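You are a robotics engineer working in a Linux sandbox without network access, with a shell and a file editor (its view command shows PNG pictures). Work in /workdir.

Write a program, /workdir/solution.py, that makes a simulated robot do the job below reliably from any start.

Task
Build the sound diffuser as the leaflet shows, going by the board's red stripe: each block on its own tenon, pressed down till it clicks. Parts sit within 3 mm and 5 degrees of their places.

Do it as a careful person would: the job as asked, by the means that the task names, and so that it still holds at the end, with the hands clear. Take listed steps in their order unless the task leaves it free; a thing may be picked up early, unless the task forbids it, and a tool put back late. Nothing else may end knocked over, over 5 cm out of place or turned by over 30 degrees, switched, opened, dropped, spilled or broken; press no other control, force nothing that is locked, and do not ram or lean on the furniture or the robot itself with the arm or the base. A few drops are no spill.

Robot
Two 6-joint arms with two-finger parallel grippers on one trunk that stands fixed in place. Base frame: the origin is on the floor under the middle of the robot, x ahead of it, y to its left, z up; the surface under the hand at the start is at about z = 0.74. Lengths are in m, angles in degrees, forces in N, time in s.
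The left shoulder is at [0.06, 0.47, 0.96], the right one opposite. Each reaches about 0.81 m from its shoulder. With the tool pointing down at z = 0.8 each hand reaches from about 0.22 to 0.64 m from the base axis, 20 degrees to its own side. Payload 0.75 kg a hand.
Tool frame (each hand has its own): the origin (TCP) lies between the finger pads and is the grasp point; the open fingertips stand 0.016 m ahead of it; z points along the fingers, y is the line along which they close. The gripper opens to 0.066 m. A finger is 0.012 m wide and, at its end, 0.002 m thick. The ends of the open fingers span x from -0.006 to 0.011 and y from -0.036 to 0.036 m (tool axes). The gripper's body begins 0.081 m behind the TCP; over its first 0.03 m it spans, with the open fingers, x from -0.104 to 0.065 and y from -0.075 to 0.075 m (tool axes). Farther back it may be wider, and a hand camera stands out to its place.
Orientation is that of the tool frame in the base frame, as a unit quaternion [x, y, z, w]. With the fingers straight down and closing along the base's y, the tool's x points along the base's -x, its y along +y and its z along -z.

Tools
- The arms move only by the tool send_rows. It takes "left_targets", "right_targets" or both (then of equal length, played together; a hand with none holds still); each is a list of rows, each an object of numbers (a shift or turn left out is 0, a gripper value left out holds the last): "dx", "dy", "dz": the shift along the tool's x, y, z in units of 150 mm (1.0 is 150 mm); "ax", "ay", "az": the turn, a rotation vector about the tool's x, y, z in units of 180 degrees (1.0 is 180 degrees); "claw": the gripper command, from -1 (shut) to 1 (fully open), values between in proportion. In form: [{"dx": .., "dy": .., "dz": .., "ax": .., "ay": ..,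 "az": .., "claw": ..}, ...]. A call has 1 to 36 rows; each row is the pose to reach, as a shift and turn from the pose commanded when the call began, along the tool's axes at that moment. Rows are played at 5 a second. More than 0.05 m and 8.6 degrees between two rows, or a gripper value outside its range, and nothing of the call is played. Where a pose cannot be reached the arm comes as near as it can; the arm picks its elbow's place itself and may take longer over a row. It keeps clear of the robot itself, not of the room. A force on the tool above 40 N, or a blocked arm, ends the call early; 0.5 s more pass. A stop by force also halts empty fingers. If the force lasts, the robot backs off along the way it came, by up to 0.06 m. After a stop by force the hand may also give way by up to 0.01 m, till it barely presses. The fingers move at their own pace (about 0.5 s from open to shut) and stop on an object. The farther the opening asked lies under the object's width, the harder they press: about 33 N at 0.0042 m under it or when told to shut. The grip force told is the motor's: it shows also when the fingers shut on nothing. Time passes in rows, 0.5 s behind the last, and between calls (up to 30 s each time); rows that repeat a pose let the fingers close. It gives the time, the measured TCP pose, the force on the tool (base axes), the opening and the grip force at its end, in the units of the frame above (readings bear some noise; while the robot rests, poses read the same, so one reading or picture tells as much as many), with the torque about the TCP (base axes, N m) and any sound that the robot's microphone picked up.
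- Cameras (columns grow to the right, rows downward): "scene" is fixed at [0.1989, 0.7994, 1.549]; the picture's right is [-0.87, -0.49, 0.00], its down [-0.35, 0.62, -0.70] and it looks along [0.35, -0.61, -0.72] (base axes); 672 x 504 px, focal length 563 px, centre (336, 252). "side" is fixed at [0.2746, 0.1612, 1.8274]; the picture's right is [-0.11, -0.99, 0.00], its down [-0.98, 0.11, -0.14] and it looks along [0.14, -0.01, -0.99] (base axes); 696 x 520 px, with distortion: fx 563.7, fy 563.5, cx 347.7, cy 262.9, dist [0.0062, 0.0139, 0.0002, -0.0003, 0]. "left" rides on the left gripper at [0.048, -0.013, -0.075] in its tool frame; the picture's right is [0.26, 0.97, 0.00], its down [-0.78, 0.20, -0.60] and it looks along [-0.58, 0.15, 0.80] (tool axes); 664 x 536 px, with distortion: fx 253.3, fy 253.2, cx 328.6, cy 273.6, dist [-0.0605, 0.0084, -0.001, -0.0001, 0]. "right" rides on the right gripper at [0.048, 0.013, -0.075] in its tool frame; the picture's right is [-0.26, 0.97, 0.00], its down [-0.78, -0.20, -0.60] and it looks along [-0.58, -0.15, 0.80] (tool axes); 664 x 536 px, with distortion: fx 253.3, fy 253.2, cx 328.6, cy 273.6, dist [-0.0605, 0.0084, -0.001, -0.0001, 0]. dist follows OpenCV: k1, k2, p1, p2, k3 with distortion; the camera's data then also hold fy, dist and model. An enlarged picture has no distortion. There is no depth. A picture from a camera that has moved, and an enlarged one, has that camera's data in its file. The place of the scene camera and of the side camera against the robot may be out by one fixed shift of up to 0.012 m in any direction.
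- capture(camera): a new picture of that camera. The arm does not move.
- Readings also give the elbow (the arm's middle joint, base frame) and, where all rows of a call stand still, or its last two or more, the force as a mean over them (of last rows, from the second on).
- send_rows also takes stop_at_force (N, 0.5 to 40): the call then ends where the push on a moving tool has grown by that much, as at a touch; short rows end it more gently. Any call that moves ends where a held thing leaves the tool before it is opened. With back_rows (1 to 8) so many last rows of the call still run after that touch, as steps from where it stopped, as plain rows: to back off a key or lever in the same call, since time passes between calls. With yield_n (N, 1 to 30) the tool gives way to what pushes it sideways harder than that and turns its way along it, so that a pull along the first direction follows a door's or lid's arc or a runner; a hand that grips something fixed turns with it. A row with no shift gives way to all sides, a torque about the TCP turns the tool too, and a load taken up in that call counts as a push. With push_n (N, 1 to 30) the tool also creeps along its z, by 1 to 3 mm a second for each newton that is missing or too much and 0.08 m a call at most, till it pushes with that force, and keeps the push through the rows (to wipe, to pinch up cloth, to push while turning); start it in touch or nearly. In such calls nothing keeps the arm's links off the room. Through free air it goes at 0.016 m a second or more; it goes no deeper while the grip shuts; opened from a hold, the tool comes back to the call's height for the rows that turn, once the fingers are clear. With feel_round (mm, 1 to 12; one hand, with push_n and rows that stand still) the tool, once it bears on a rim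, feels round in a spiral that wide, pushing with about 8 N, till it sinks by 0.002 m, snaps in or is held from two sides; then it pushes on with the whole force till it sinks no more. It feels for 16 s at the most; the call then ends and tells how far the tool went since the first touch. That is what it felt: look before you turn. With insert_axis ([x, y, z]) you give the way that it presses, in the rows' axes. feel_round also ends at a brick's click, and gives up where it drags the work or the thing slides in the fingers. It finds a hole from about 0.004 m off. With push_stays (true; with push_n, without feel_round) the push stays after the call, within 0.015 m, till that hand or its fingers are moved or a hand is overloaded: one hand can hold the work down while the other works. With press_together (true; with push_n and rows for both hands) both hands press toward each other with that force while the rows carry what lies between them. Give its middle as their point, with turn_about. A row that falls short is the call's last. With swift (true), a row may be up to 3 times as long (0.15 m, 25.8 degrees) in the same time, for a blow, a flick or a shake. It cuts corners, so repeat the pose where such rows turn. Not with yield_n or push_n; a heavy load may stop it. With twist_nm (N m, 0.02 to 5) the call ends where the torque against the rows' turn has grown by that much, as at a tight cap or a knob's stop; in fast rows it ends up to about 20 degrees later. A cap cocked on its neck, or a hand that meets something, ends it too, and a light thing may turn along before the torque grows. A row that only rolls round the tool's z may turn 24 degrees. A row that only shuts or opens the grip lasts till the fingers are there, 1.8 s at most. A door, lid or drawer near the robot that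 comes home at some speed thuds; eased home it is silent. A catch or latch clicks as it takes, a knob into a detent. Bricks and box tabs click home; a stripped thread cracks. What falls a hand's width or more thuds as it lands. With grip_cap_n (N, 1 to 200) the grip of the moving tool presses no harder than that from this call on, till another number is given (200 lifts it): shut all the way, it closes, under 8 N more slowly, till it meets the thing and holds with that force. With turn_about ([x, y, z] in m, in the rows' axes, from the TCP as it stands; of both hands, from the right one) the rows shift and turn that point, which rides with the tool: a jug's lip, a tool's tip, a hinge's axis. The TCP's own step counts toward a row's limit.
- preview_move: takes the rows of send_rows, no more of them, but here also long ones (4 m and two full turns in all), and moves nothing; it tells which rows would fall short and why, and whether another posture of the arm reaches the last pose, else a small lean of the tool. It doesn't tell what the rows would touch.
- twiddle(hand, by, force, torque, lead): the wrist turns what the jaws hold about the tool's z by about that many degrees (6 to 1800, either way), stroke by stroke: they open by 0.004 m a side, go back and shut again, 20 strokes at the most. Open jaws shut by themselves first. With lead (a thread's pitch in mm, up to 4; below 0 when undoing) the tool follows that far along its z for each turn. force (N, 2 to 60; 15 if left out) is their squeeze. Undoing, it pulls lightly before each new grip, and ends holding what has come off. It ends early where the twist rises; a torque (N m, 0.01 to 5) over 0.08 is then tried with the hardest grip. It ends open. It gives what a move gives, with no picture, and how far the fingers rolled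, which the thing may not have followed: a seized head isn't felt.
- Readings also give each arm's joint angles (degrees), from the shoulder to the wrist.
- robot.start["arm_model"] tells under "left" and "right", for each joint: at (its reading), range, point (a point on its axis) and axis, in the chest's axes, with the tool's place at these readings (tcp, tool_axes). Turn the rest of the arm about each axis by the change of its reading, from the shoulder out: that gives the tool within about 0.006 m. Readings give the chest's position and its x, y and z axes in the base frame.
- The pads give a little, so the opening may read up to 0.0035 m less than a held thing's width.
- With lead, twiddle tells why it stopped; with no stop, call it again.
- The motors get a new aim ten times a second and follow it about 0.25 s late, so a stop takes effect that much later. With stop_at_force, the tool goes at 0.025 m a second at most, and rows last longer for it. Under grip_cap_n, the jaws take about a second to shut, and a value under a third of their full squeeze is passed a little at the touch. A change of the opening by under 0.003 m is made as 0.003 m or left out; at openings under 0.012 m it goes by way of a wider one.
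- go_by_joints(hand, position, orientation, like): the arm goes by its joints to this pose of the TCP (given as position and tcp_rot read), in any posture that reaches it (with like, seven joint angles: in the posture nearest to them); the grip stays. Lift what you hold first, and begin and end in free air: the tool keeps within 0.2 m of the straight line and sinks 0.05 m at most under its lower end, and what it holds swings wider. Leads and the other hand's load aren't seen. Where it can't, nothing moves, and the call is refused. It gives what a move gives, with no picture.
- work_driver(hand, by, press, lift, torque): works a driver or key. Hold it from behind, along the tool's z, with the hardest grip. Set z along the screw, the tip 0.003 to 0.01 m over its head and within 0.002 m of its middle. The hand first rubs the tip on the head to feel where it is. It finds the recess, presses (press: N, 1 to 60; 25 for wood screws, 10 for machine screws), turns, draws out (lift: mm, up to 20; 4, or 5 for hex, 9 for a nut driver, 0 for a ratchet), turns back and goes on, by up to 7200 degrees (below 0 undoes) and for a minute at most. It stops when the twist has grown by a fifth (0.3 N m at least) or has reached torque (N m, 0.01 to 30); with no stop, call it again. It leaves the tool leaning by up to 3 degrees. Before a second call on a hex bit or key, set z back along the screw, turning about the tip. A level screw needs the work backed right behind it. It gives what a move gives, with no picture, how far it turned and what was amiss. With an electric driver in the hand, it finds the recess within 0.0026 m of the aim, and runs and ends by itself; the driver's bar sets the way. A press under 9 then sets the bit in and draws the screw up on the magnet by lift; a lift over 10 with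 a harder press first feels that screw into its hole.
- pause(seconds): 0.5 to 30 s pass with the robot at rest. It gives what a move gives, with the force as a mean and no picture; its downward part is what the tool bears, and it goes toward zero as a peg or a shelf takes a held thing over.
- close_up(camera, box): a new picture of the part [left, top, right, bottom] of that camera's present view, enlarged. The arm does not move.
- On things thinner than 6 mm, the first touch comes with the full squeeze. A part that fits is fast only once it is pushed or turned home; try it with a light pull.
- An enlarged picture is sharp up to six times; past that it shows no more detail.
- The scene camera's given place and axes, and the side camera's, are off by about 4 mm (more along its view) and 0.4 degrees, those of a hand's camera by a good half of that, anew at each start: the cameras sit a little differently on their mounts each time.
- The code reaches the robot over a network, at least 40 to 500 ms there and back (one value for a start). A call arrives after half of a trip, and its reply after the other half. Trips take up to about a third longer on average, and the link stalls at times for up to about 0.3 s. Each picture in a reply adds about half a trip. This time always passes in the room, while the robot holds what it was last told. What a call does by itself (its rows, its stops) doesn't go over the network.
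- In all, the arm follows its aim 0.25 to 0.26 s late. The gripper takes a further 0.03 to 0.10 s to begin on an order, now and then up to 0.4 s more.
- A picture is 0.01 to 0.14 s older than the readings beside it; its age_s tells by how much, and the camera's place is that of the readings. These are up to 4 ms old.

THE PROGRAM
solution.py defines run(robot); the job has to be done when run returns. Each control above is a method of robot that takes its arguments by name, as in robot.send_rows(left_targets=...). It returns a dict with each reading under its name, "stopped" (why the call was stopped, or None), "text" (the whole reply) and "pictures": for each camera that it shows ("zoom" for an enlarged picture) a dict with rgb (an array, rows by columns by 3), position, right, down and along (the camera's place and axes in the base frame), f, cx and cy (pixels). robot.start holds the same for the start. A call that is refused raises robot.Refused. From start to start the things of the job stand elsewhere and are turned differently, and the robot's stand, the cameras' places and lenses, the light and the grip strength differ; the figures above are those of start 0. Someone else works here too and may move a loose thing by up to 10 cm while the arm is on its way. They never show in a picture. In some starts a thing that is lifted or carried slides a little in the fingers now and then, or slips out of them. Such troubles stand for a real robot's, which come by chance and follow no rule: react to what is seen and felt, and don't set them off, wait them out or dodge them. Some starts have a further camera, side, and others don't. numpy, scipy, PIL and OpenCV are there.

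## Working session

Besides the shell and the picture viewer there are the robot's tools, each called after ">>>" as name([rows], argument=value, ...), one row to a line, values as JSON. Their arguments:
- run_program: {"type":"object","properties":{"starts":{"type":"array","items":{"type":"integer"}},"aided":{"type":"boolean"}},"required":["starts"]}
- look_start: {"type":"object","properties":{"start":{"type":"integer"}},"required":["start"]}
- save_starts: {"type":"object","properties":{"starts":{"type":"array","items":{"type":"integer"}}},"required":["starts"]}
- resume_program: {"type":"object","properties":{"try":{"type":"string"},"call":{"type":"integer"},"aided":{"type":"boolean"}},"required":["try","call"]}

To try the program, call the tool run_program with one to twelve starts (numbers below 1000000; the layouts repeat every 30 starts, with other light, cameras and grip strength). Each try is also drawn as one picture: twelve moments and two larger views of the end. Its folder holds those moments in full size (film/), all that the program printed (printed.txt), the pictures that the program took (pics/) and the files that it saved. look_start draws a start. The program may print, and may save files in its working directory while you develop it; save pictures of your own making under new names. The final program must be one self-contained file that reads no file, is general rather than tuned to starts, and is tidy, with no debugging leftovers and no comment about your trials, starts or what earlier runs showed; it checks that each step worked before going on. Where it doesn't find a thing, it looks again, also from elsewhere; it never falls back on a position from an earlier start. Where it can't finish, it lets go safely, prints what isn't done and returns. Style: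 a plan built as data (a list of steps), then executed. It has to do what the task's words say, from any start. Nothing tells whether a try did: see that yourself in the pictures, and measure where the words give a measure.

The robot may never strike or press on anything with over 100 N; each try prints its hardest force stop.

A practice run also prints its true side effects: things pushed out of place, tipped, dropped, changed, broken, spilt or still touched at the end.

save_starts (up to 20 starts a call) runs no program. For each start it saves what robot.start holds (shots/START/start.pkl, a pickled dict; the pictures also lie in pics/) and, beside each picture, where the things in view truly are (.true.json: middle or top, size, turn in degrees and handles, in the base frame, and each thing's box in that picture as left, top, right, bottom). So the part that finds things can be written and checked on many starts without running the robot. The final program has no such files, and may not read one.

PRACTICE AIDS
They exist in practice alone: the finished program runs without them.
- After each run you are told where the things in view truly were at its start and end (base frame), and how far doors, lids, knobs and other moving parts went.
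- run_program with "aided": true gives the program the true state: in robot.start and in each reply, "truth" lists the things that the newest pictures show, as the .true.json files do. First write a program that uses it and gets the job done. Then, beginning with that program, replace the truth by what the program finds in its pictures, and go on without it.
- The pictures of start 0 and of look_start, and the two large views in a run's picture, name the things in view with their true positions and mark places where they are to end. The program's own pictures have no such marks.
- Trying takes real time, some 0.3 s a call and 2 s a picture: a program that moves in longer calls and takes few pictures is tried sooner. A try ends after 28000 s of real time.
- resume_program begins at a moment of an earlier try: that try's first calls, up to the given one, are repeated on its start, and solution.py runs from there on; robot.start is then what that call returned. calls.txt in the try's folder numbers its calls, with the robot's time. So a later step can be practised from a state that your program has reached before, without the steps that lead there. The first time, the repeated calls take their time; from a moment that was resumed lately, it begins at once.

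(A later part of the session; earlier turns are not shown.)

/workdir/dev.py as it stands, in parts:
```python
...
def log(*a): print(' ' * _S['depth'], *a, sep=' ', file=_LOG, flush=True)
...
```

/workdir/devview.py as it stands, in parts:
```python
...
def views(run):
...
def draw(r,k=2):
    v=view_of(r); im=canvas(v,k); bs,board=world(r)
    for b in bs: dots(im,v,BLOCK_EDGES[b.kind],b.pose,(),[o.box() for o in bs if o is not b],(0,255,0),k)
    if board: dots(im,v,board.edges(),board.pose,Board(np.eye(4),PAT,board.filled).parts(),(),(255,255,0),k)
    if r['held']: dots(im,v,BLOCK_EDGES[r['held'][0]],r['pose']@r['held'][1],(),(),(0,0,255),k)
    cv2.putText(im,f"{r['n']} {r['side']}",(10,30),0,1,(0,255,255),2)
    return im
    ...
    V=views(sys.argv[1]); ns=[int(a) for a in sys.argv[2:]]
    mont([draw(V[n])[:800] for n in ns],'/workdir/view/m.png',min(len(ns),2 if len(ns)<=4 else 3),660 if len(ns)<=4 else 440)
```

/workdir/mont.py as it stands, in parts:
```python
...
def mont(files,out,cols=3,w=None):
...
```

```bash
cd /workdir && for s in 26 19; do echo "== $s"; n=$(grep -n 'DROPPED' runs/024_start$s/log.txt | tail -1 | cut -d: -f1); tail -n +$n runs/024_start$s/log.txt | grep -v 'follow_board\|move [lr] \|gauge\|sight_seat\|pass_edge\|bear' | head -$((s==26?38:75)) | cut -c1-200; done
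```

```text
== 26
   DROPPED cream [[346.4, 170.4, 822.0] y91.7 t166.0]
   !! seat_block INJECTED drop
  !! fit_block INJECTED drop
 recover() #181 t303
  check_board() #182 t305
     find_blocks -> () 
    note_blocks -> v186 cream1 teal4 orange5 black5 
  take_stock([0.346, 0.17, 0.822]) #186 t311
     find_blocks -> () 
    note_blocks -> v188 cream1 teal4 orange5 black5 
   scrutinise([0.346, 0.17, 0.77]) #188 t314
      find_blocks -> (<cream [0.371, 0.082, 0.752] tilt0 m0.91 e0>) 
     note_blocks -> v190 cream2 teal4 orange5 black5 
  clear_board() #190 t316
  draw_board() #190 t316
   check_board() #190 t316
      find_blocks -> () 
     note_blocks -> v192 cream2 teal4 orange5 black5 
 fit_block((3, 3)) #192 t318
    plan_move -> (<G left skew0 cost6.9>, [[550.0, 230.0, 752.0] y90.0 t0.0]) 
   plan_move -> (<G left skew10 cost6.6>, [[310.0, 530.0, 757.5] y0.0 t90.0]) cpu1.9
  pick(<cream [0.371, 0.082, 0.752] tilt180 m0.91 e1>, <G left skew10 cost6.6>) #192 t318
     find_blocks -> () 
    note_blocks -> v195 cream2 teal4 orange5 black5 
   !! pick the cream block is not where it was
  !! fit_block the cream block is not where it was
 recover() #197 t329
  check_board() #198 t331
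     find_blocks -> () 
    note_blocks -> v200 cream1 teal4 orange5 black5 
  take_stock([0.367, 0.08, 0.789]) #200 t335
     find_blocks -> (<cream [0.371, 0.082, 0.752] tilt0 m0.98 e0>) 
    note_blocks -> v202 cream2 teal4 orange5 black5 
  clear_board() #202 t338
  draw_board() #202 t338
   check_board() #202 t338
      find_blocks -> () 
     note_blocks -> v204 cream2 teal4 orange5 black5 
== 19
   DROPPED teal [[378.8, 184.0, 861.8] y108.5 t179.9]
   !! seat_block INJECTED drop
  !! fit_block INJECTED drop
 recover() #398 t556
  check_board() #399 t557
     find_blocks -> (<teal [0.442, 0.334, 0.759] tilt90 m0.63 e0>) 
    note_blocks -> v403 cream0 teal4 orange5 black5 
  take_stock([0.379, 0.184, 0.862]) #403 t561
     find_blocks -> () 
    note_blocks -> v405 cream0 teal4 orange5 black5 
  clear_board() #405 t563
  draw_board() #405 t563
   check_board() #405 t563
      find_blocks -> () 
     note_blocks -> v407 cream0 teal4 orange5 black5 
 fit_block((0, 2)) #407 t565
  pick(<teal [0.484, 0.062, 0.764] tilt0 m0.63 e1>, <G left skew0 cost0.6>) #407 t565
     find_blocks -> () 
    note_blocks -> v410 cream0 teal4 orange5 black5 
   pick -> True 
  seat_block((0, 2)) #416 t576
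   STOPPED stopped in row 4 (left hand): the held thing left the tool; the commanded pose is now the measured one #417
   !! seat_block stopped in row 4 (left hand): the held thing left the tool; the commanded pose is now the measured one
  !! fit_block stopped in row 4 (left hand): the held thing left the tool; the commanded pose is now the measured one
 recover() #417 t578
  check_board() #418 t579
     find_blocks -> (<teal [0.445, 0.091, 0.763] tilt0 m0.81 e0>) 
    note_blocks -> v422 cream0 teal4 orange5 black5 
  take_stock([0.412, 0.077, 0.856]) #422 t584
     find_blocks -> () 
    note_blocks -> v424 cream0 teal4 orange5 black5 
  clear_board() #424 t586
  draw_board() #424 t586
   check_board() #424 t586
      find_blocks -> () 
     note_blocks -> v426 cream0 teal4 orange5 black5 
 fit_block((0, 2)) #426 t589
  pick(<teal [0.445, 0.091, 0.764] tilt0 m0.88 e1>, <G left skew0 cost0.1>) #426 t589
     find_blocks -> () 
    note_blocks -> v429 cream0 teal4 orange5 black5 
   pick -> True 
  seat_block((0, 2)) #435 t600
  press_home((0, 2)) #446 t613
   HEARD snap #452
 fit_block((1, 4)) #454 t622
  peer_at_ends(<teal [0.443, 0.334, 0.762] tilt90 m0.70 e0>) #454 t622
     find_blocks -> (<teal [0.439, 0.335, 0.757] tilt91 m0.94 e0>) 
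    note_blocks -> v456 cream0 teal3 orange5 black5 
   plan_move -> (<G left skew0 cost4.5>, [[330.0, 390.0, 764.0] y-90.0 t0.0]) 
  pick(<teal [0.439, 0.335, 0.762] tilt90 m0.94 e1>, <G left skew0 cost4.5>) #456 t626
     find_blocks -> () 
    note_blocks -> v459 cream0 teal3 orange5 black5 
   !! pick the teal block is not where it was
  !! fit_block the teal block is not where it was
 recover() #459 t631
  check_board() #460 t633
     find_blocks -> (<teal [0.442, 0.333, 0.76] tilt90 m0.69 e0>) 
    note_blocks -> v462 cream0 teal3 orange5 black5 
  take_stock([0.443, 0.35, 0.845]) #462 t636
     find_blocks -> () 
    note_blocks -> v464 cream0 teal3 orange5 black5 
  clear_board() #464 t640
  draw_board() #464 t640
   check_board() #464 t640
      find_blocks -> () 
     note_blocks -> v466 cream0 teal3 orange5 black5 
 fit_block((1, 4)) #466 t642
  peer_at_ends(<teal [0.443, 0.334, 0.762] tilt90 m0.75 e0>) #466 t642
     find_blocks -> (<teal [0.438, 0.335, 0.757] tilt91 m0.95 e0>) 
    note_blocks -> v468 cream0 teal3 orange5 black5 
   plan_move -> (<G left skew0 cost4.5>, [[330.0, 390.0, 764.0] y-90.0 t0.0]) 
  pick(<teal [0.438, 0.335, 0.762] tilt90 m0.95 e1>, <G left skew0 cost4.5>) #468 t646
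     find_blocks -> () 
    note_blocks -> v471 cream0 teal3 orange5 black5 
   !! pick the teal block is not where it was
```

```bash
cd /workdir && cat > t15.py <<'EOF'
from devview import *
ims=[]
for a in sys.argv[1:]:
    run,ns=a.split(':'); V=views(run)
    for n in ns.split(','):
        im=draw(V[int(n)]); cv2.putText(im,run[-2:],(10,70),0,1,(0,255,255),2); ims.append(im)
k=min(len(ims),2 if len(ims)<=4 else 3)
mont(ims,'/workdir/view/m.png',k,1500//max(k,2))
EOF
python3 t15.py 024_start26:195,197 024_start19:456,459
```

```text
(no output)
```

View /workdir/view/m.png

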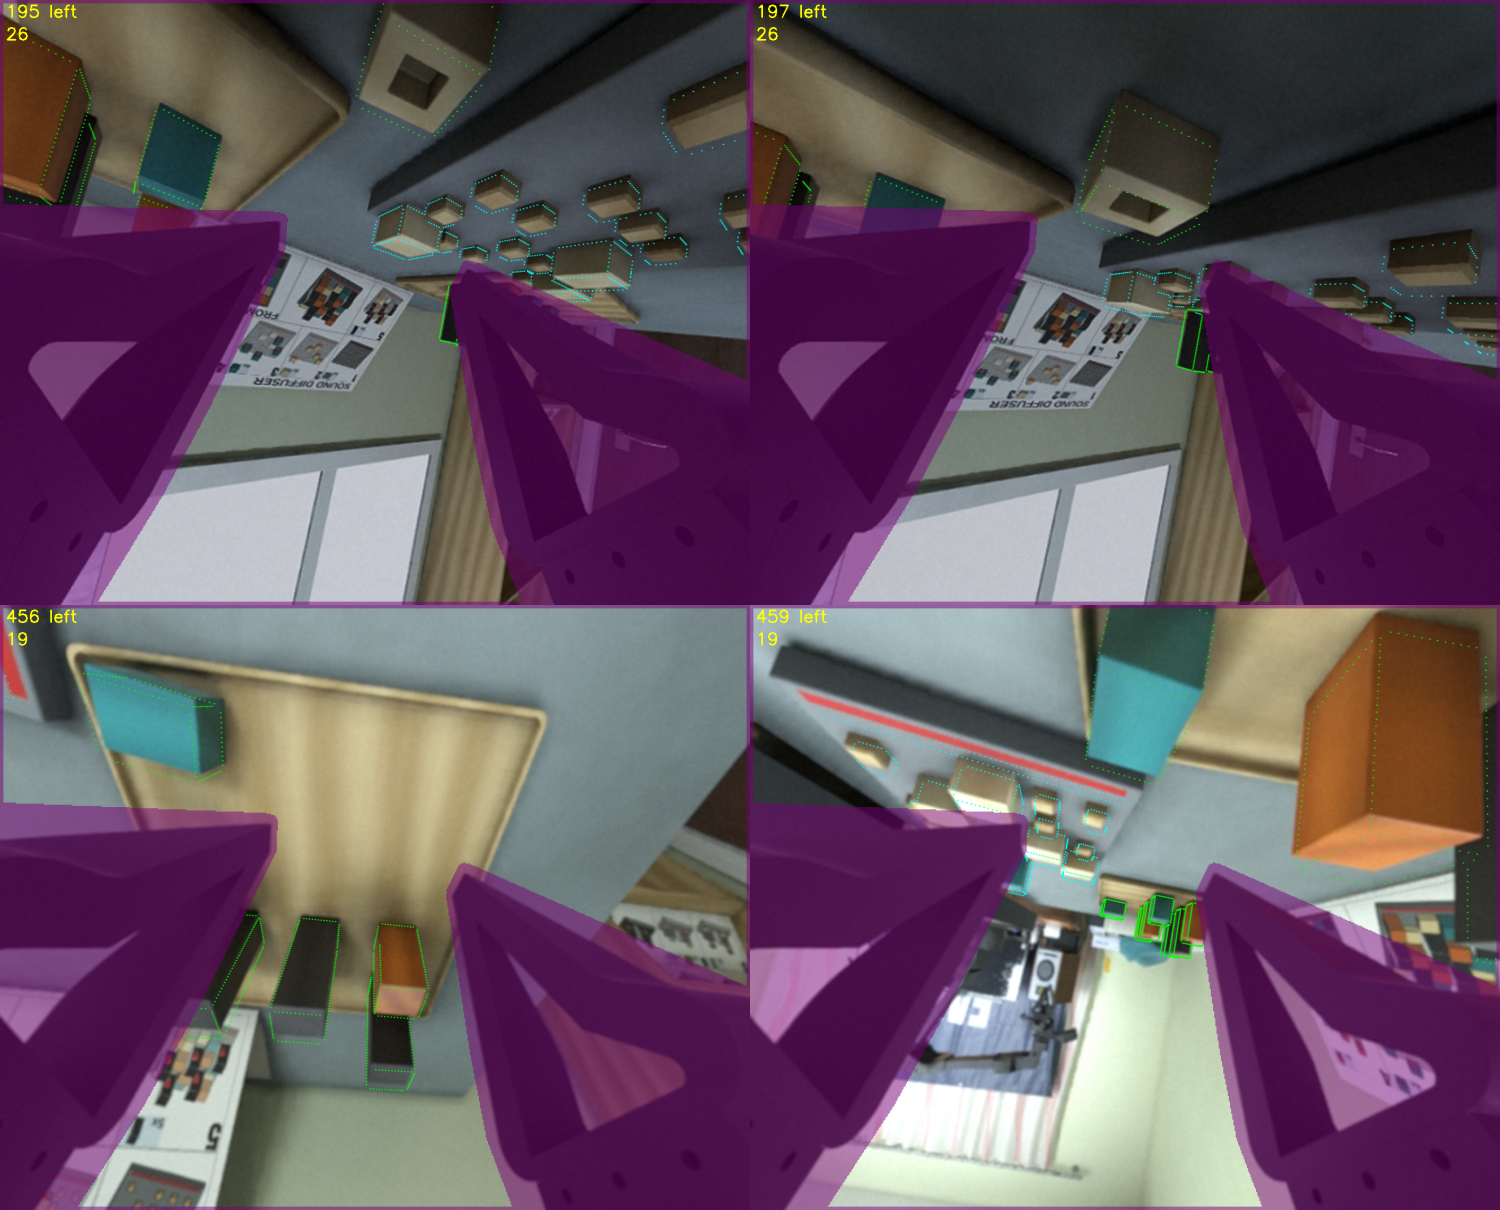

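```bash
cd /workdir && for s in 17 20 22 28; do echo "== $s"; n=$(grep -n 'DROPPED' runs/024_start$s/log.txt | tail -1 | cut -d: -f1); tail -n +$n runs/024_start$s/log.txt | grep -v 'follow_board\|move [lr] \|gauge\|sight_seat\|pass_edge\|bear\|find_blocks -> ()\|!! seat\|!! fit_b\|check_board\|draw_board' | head -$((s==28?36:18)) | cut -c1-180; done
```

```text
== 17
   DROPPED cream [[284.5, 219.2, 833.1] y96.3 t179.9]
 recover() #350 t538
    note_blocks -> v355 cream0 teal4 orange5 black5 
  take_stock([0.285, 0.219, 0.833]) #355 t544
    note_blocks -> v357 cream0 teal4 orange5 black5 
   scrutinise([0.285, 0.219, 0.77]) #357 t546
     note_blocks -> v359 cream0 teal4 orange5 black5 
     note_blocks -> v361 cream0 teal4 orange5 black5 
     note_blocks -> v363 cream0 teal4 orange5 black5 
     find_stray -> (<cream [0.435, 0.391, 0.921] tilt162 m0.35 e0>, 0.06978) cpu1.3
   scrutinise([0.353, 0.228, 0.762]) #363 t558
     note_blocks -> v365 cream0 teal4 orange5 black5 
     note_blocks -> v367 cream0 teal4 orange5 black5 
     note_blocks -> v369 cream0 teal4 orange5 black5 
     find_stray -> (<cream [0.524, 0.057, 0.77] tilt48 m0.22 e0>, 0.03087) cpu1.4
    note_blocks -> v371 cream0 teal4 orange5 black5 
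    note_blocks -> v373 cream0 teal4 orange5 black5 
    note_blocks -> v375 cream0 teal4 orange5 black5 
== 20
   DROPPED teal [[380.3, 305.6, 852.2] y173.3 t179.9]
 recover() #467 t644
    note_blocks -> v472 cream1 teal1 orange5 black5 
  take_stock([0.38, 0.306, 0.852]) #472 t649
    note_blocks -> v474 cream1 teal1 orange5 black5 
   scrutinise([0.38, 0.306, 0.77]) #474 t651
     note_blocks -> v476 cream1 teal1 orange5 black5 
     note_blocks -> v478 cream1 teal1 orange5 black5 
     note_blocks -> v480 cream1 teal1 orange5 black5 
     find_stray -> (<teal [0.394, 0.196, 0.787] tilt77 m0.73 e0>, 0.7845) cpu1.5
  clear_board() #480 t663
   peer_at_ends(<teal [0.394, 0.196, 0.787] tilt77 m0.73 e0>) #480 t663
     note_blocks -> v482 cream1 teal2 orange5 black5 
   !! clear_board a block that has fallen on the board cannot be taken off
  !! recover a block that has fallen on the board cannot be taken off
 recover() #482 t667
    note_blocks -> v485 cream1 teal2 orange5 black5 
  take_stock([0.303, 0.182, 0.897]) #485 t671
== 22
   DROPPED black [[318.4, 170.6, 978.4] y-154.6 t179.3]
 recover() #1005 t1684
     find_blocks -> (<black [0.195, 0.062, 0.787] tilt0 m0.87 e0>) 
    note_blocks -> v1010 cream0 teal0 orange0 black1 
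  take_stock([0.318, 0.171, 0.978]) #1010 t1692
    note_blocks -> v1012 cream0 teal0 orange0 black1 
  clear_board() #1012 t1695
     note_blocks -> v1014 cream0 teal0 orange0 black1 
 fit_block((4, 0)) #1014 t1697
  make_room((<black [0.195, 0.062, 0.788] tilt180 m0.87 e1>)) #1014 t1697
   make_room -> False 
 recover() #1014 t1697
    note_blocks -> v1017 cream0 teal0 orange0 black1 
  take_stock([0.353, 0.233, 1.013]) #1017 t1702
    note_blocks -> v1019 cream0 teal0 orange0 black1 
  clear_board() #1019 t1704
     note_blocks -> v1021 cream0 teal0 orange0 black1 
 fit_block((4, 0)) #1021 t1707
== 28
   DROPPED cream [[334.4, 165.8, 836.7] y101.9 t174.8]
 recover() #212 t295
    note_blocks -> v217 cream2 teal4 orange5 black5 
  take_stock([0.334, 0.166, 0.837]) #217 t301
    note_blocks -> v219 cream2 teal4 orange5 black5 
   scrutinise([0.334, 0.166, 0.77]) #219 t303
     note_blocks -> v221 cream2 teal4 orange5 black5 
     note_blocks -> v223 cream2 teal4 orange5 black5 
     note_blocks -> v225 cream2 teal4 orange5 black5 
     find_stray -> (<cream [0.32, 0.039, 0.776] tilt175 m0.88 e0>, 0.2717) cpu1.2
  clear_board() #225 t315
    plan_move -> (<G left skew0 cost0.1>, [[510.0, 190.0, 752.0] y60.0 t0.0]) 
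   pick(<cream [0.32, 0.039, 0.776] tilt5 m0.88 e1>, <G left skew0 cost0.1>) #225 t315
     note_blocks -> v228 cream3 teal4 orange5 black5 
    pick -> True 
   put_down(left, [[510.0, 190.0, 752.0] y60.0 t0.0]) #234 t330
     note_blocks -> v245 cream3 teal4 orange5 black5 
 fit_block((2, 1)) #245 t344
  pick(<cream [0.51, 0.19, 0.752] tilt0 m0.75 e1>, <G left skew0 cost0.1>) #245 t344
    note_blocks -> v248 cream3 teal4 orange5 black5 
   pick -> True 
  seat_block((2, 1)) #254 t355
  press_home((2, 1)) #265 t368
   HEARD snap #270
 fit_block((3, 3)) #272 t377
   plan_move -> (<G right skew0 cost1.4>, [[330.0, -50.0, 752.0] y30.0 t0.0]) 
  pick(<cream [0.465, -0.07, 0.756] tilt0 m0.67 e1>, <G right skew0 cost1.4>) #272 t377
    note_blocks -> v276 cream2 teal4 orange5 black5 
   pick -> True 
  put_down(right, [[330.0, -50.0, 752.0] y30.0 t0.0]) #282 t392
  pick(<cream [0.33, -0.05, 0.752] tilt0 m0.80 e1>, <G left skew0 cost0.5>) #288 t401
    note_blocks -> v292 cream2 teal4 orange5 black5 
   pick -> True 
  seat_block((3, 3)) #298 t416
  press_home((3, 3)) #309 t428
   HEARD snap #316
```

```bash
cd /workdir && n=$(grep -n 'DROPPED' runs/024_start28/log.txt | head -1 | cut -d: -f1); tail -n +$n runs/024_start28/log.txt | grep 'find_stray\|find_blocks -> (<\|plan_move\|pick(\|put_down(\|make_room\|peer' | cut -c1-180 | sed -n '1,8p;17,30p'; grep -n -A12 'fit_block((4, 2' runs/024_start28/log.txt | head -14 | cut -c1-160; python3 t15.py 024_start17:357,361 024_start20:476,482 024_start22:1012 024_start28:219
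```

```text
     find_blocks -> (<cream [0.404, 0.283, 0.759] tilt0 m0.68 e0>) 
   plan_move -> (<G right skew0 cost0.3>, [[310.0, -50.0, 752.0] y30.0 t0.0]) 
  pick(<cream [0.443, -0.161, 0.756] tilt0 m0.83 e1>, <G right skew0 cost0.3>) #184 t253
  put_down(right, [[310.0, -50.0, 752.0] y30.0 t0.0]) #194 t269
  pick(<cream [0.31, -0.05, 0.752] tilt0 m0.83 e1>, <G left skew0 cost1.1>) #200 t277
     find_stray -> (<cream [0.32, 0.039, 0.776] tilt175 m0.88 e0>, 0.2717) cpu1.2
    plan_move -> (<G left skew0 cost0.1>, [[510.0, 190.0, 752.0] y60.0 t0.0]) 
   pick(<cream [0.32, 0.039, 0.776] tilt5 m0.88 e1>, <G left skew0 cost0.1>) #225 t315
  make_room((<cream [0.404, 0.283, 0.756] tilt180 m0.75 e1>)) #325 t448
   make_room -> False 
  make_room((<cream [0.404, 0.283, 0.756] tilt180 m0.75 e1>)) #332 t456
   make_room -> False 
  make_room((<cream [0.404, 0.283, 0.756] tilt180 m0.75 e1>)) #339 t465
   make_room -> False 
  make_room((<cream [0.404, 0.283, 0.756] tilt180 m0.76 e1>)) #346 t473
   make_room -> False 
  make_room((<cream [0.404, 0.283, 0.756] tilt180 m0.74 e1>)) #353 t482
   make_room -> False 
  make_room((<cream [0.404, 0.283, 0.756] tilt180 m0.74 e1>)) #360 t491
   make_room -> False 
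  make_room((<cream [0.404, 0.283, 0.756] tilt180 m0.75 e1>)) #367 t499
   make_room -> False 
420: fit_block((4, 2)) #318 t439
421-  make_room((<cream [0.404, 0.283, 0.756] tilt180 m0.74 e1>)) #318 t439
422-   make_room -> False 
423-  !! fit_block no cream block can be brought within reach
424- recover() #318 t439
425-  move l [[316.0, 83.8, 864.0] y101.7 t179.7] off[0.5, -0.4, 1.2, -0.0, -0.0, -0.0] F[-1.0, -0.0, -8.0] w65.9 #319
426-  check_board() #319 t442
427-   move l [[345.3, 155.5, 1008.3] y130.0 t180.0] off[1.3, -0.2, 3.0, -0.1, 0.1, -0.3] F[-1.0, 0.0, -8.0] w65.9 #320
428-    follow_board -> <Fit [[340.8, 133.0, 762.5] y-78.1 t0.4] sup0.78 seen1739> 
429-     find_blocks -> () 
430-    note_blocks -> v321 cream1 teal4 orange5 black5 
431-  take_stock([0.316, 0.084, 0.834]) #321 t444
432-   move l [[321.9, 104.9, 986.3] y123.5 t180.0] off[1.8, 2.0, -0.7, 0.1, 0.2, 0.2] F[-8.0, 14.0, -3.0] w65.9 #322
--
```

View /workdir/view/m.png

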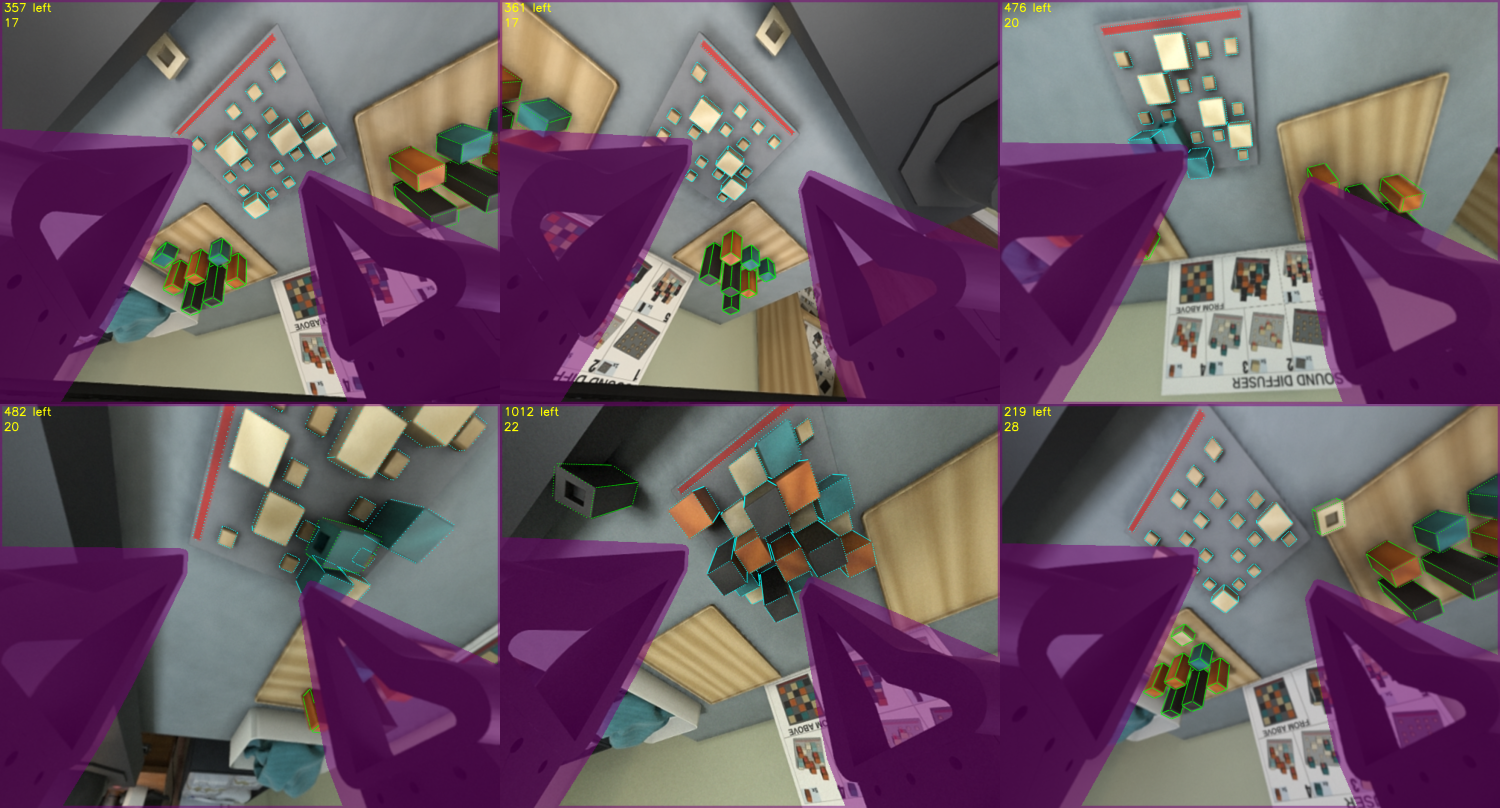

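```bash
cd /workdir && for s in 18 22 27 24 19; do echo "== $s"; grep -m1 -B9 '!! pick the fingers did not close' runs/024_start$s/log.txt | grep -v 'find_blocks\|note_bl' | cut -c1-170; done
```

```text
== 18
   move l [[333.4, 271.2, 881.0] y-178.4 t180.0] off[0.9, 0.4, 1.6, -0.0, 0.0, -0.1] F[1.0, -0.0, -10.0] w0.0 #648
 fit_block((4, 4)) #649 t1027
   plan_move -> (<G left skew-30 cost7.2>, [[550.0, 210.0, 776.0] y0.0 t0.0]) 
  pick(<orange [0.603, 0.027, 0.78] tilt0 m0.87 e1>, <G left skew-30 cost7.2>) #649 t1027
   move l [[600.9, 28.3, 887.1] y150.0 t140.0] off[2.7, -1.7, -2.0, 0.3, 0.2, -0.1] F[-20.0, 20.0, -0.0] w65.9 #650
   move l [[601.7, 29.3, 844.6] y149.5 t139.8] off[1.6, -2.1, -0.2, -0.1, 0.2, 0.2] F[3.0, -2.0, 5.0] w65.9 #653
   move l [[601.5, 29.5, 813.2] y149.3 t139.9] off[-0.7, -1.0, 2.5, -0.1, -0.3, 0.0] F[3.0, -3.0, 5.0] w65.9 #656
   !! pick the fingers did not close on the orange block's flanks
== 22
   move l [[324.8, 252.1, 881.0] y176.1 t180.0] off[0.6, -0.3, 0.1, -0.1, -0.1, 0.1] F[-0.0, 1.0, -9.0] w0.0 #711
 fit_block((4, 4)) #712 t1184
   plan_move -> (<G left skew-30 cost12.6>, [[530.0, 170.0, 776.0] y-105.0 t0.0]) 
  pick(<orange [0.606, -0.023, 0.78] tilt0 m0.96 e1>, <G left skew-30 cost12.6>) #712 t1184
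   move l [[599.3, -18.6, 881.8] y-30.7 t130.0] off[-1.0, 0.6, -0.1, -0.3, -0.0, 0.1] F[-18.0, 20.0, 2.0] w66.1 #713
   move l [[597.0, -14.1, 837.1] y-30.4 t129.0] off[-0.5, -0.0, -0.6, 0.0, 0.4, -0.2] F[3.0, -4.0, 4.0] w66.1 #716
   move l [[596.6, -14.7, 808.3] y-30.3 t130.3] off[-0.1, 0.0, -1.5, -0.2, 0.1, -0.2] F[-13.0, 16.0, 5.0] w66.1 #719
   !! pick the fingers did not close on the orange block's flanks
== 27
   move l [[326.8, 261.2, 881.0] y88.8 t180.0] off[-0.2, 0.3, 0.7, -0.2, 0.0, 0.0] F[0.0, 2.0, -9.0] w0.0 #634
 fit_block((4, 4)) #635 t898
   plan_move -> (<G left skew-30 cost7.3>, [[530.0, 190.0, 776.0] y-15.0 t0.0]) 
  pick(<orange [0.6, 0.022, 0.78] tilt0 m0.96 e1>, <G left skew-30 cost7.3>) #635 t898
   move l [[597.3, 23.2, 887.1] y149.5 t140.0] off[-1.4, 0.1, -1.3, 0.1, 0.1, -0.2] F[-19.0, 19.0, -0.0] w66.0 #636
   move l [[597.8, 23.9, 844.5] y149.0 t140.0] off[-1.0, -1.2, 0.7, -0.1, 0.1, 0.1] F[4.0, -4.0, 4.0] w66.0 #639
   move l [[597.9, 24.1, 812.7] y149.0 t140.1] off[-1.5, -0.5, -0.3, 0.1, 0.3, -0.2] F[1.0, -3.0, 4.0] w66.0 #642
   !! pick the fingers did not close on the orange block's flanks
== 24
   move l [[358.7, 298.3, 857.0] y-177.5 t180.0] off[0.2, -0.6, -1.1, -0.1, 0.1, 0.1] F[-1.0, 1.0, -8.0] w0.0 #432
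 fit_block((4, 1)) #433 t610
   plan_move -> (<G left skew30 cost5.9>, [[530.0, 170.0, 764.0] y120.0 t0.0]) 
  pick(<teal [0.538, 0.02, 0.768] tilt0 m0.79 e1>, <G left skew30 cost5.9>) #433 t610
   move l [[536.9, 21.0, 863.4] y121.3 t150.0] off[0.7, 0.0, 2.0, -0.1, 0.2, 0.2] F[-16.0, 15.0, 0.0] w66.0 #434
   move l [[537.2, 28.5, 823.3] y118.6 t149.7] off[0.7, 0.3, 1.2, -0.2, -0.1, 0.2] F[4.0, -4.0, 4.0] w66.0 #437
   move l [[536.9, 28.4, 790.5] y119.9 t149.2] off[0.3, -0.3, 0.7, -0.1, -0.1, 0.1] F[4.0, -3.0, 4.0] w66.0 #440
   !! pick the fingers did not close on the teal block's flanks
== 19
    plan_move -> (<G left skew0 cost5.5>, [[510.0, 130.0, 764.0] y-105.0 t0.0]) 
   pick(<teal [0.408, 0.21, 0.784] tilt90 m0.71 e1>, <G left skew0 cost5.5>) #311 t428
    move l [[422.3, 197.6, 864.0] y164.1 t142.9] off[-0.3, -0.4, 0.5, -0.0, 0.0, -0.3] F[-18.0, 18.0, 0.0] w66.1 #312
    move l [[422.4, 195.8, 844.4] y161.9 t145.7] off[0.2, 0.2, -0.5, 0.0, -0.1, -0.1] F[20.0, -17.0, -3.0] w66.1 #315
    move l [[422.5, 196.7, 792.6] y164.0 t142.9] off[-0.2, -1.4, 0.0, 0.1, -0.3, -0.1] F[-8.0, 8.0, 5.0] w48.4 #318
    !! pick the fingers did not close on the teal block's flanks
```

```bash
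cd /workdir && python3 - <<'EOF'
import re,glob,collections
C=collections.defaultdict(lambda:[0,0,0])
for f in glob.glob('runs/02[014]_*/log.txt'):
    L=open(f).read().split('\n')
    for i,l in enumerate(L):
        m=re.search(r' pick\(<(\w+) .*skew(-?\d+) cost',l)
        if not m: continue
        lean=None
        for k in L[i+1:i+20]:
            t=re.search(r'move . .* t([\d.]+)\] off',k)
            if t: lean=180-float(t.group(1))
            if 'pick ->' in k or '!! pick' in k:
                key=(abs(int(m.group(2))),int((lean+5)//20*20))
                C[key][0 if 'True' in k else 1 if 'close' in k else 2]+=1; break
for k in sorted(C): print(k,C[k])
EOF
grep -h -B3 'STOPPED.*left the tool' runs/02[014]_*/log.txt | grep -v 'STOPPED\|^--' | awk '{print $1}' | cut -d'(' -f1 | sort | uniq -c; grep -h 'STOPPED' runs/02[014]_*/log.txt | sed 's/#.*//;s/; the comm.*//;s/^ *//' | sort | uniq -c
```

```text
(0, 0) [588, 0, 24]
(0, 20) [104, 0, 6]
(0, 40) [39, 1, 15]
(0, 60) [3, 0, 0]
(10, 0) [1, 0, 0]
(10, 20) [22, 0, 1]
(10, 40) [2, 0, 6]
(20, 20) [8, 0, 0]
(20, 40) [20, 0, 0]
(30, 20) [0, 1, 0]
(30, 40) [7, 6, 0]
     27 move
     10 note_blocks
      6 pick
      5 seat_block
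      1 STOPPED stopped in row 1 (left hand): the held thing left the tool
      7 STOPPED stopped in row 4 (left hand): the held thing left the tool
      1 STOPPED stopped in row 4 (right hand): the force on the tool passed its limit at 40 N (the readings are from after the stop)
      4 STOPPED stopped in row 4 (right hand): the held thing left the tool
      1 STOPPED stopped in row 5 (left hand): the held thing left the tool
      2 STOPPED stopped in row 6 (left hand): the held thing left the tool
      1 STOPPED stopped in row 8 (left hand): the held thing left the tool
```

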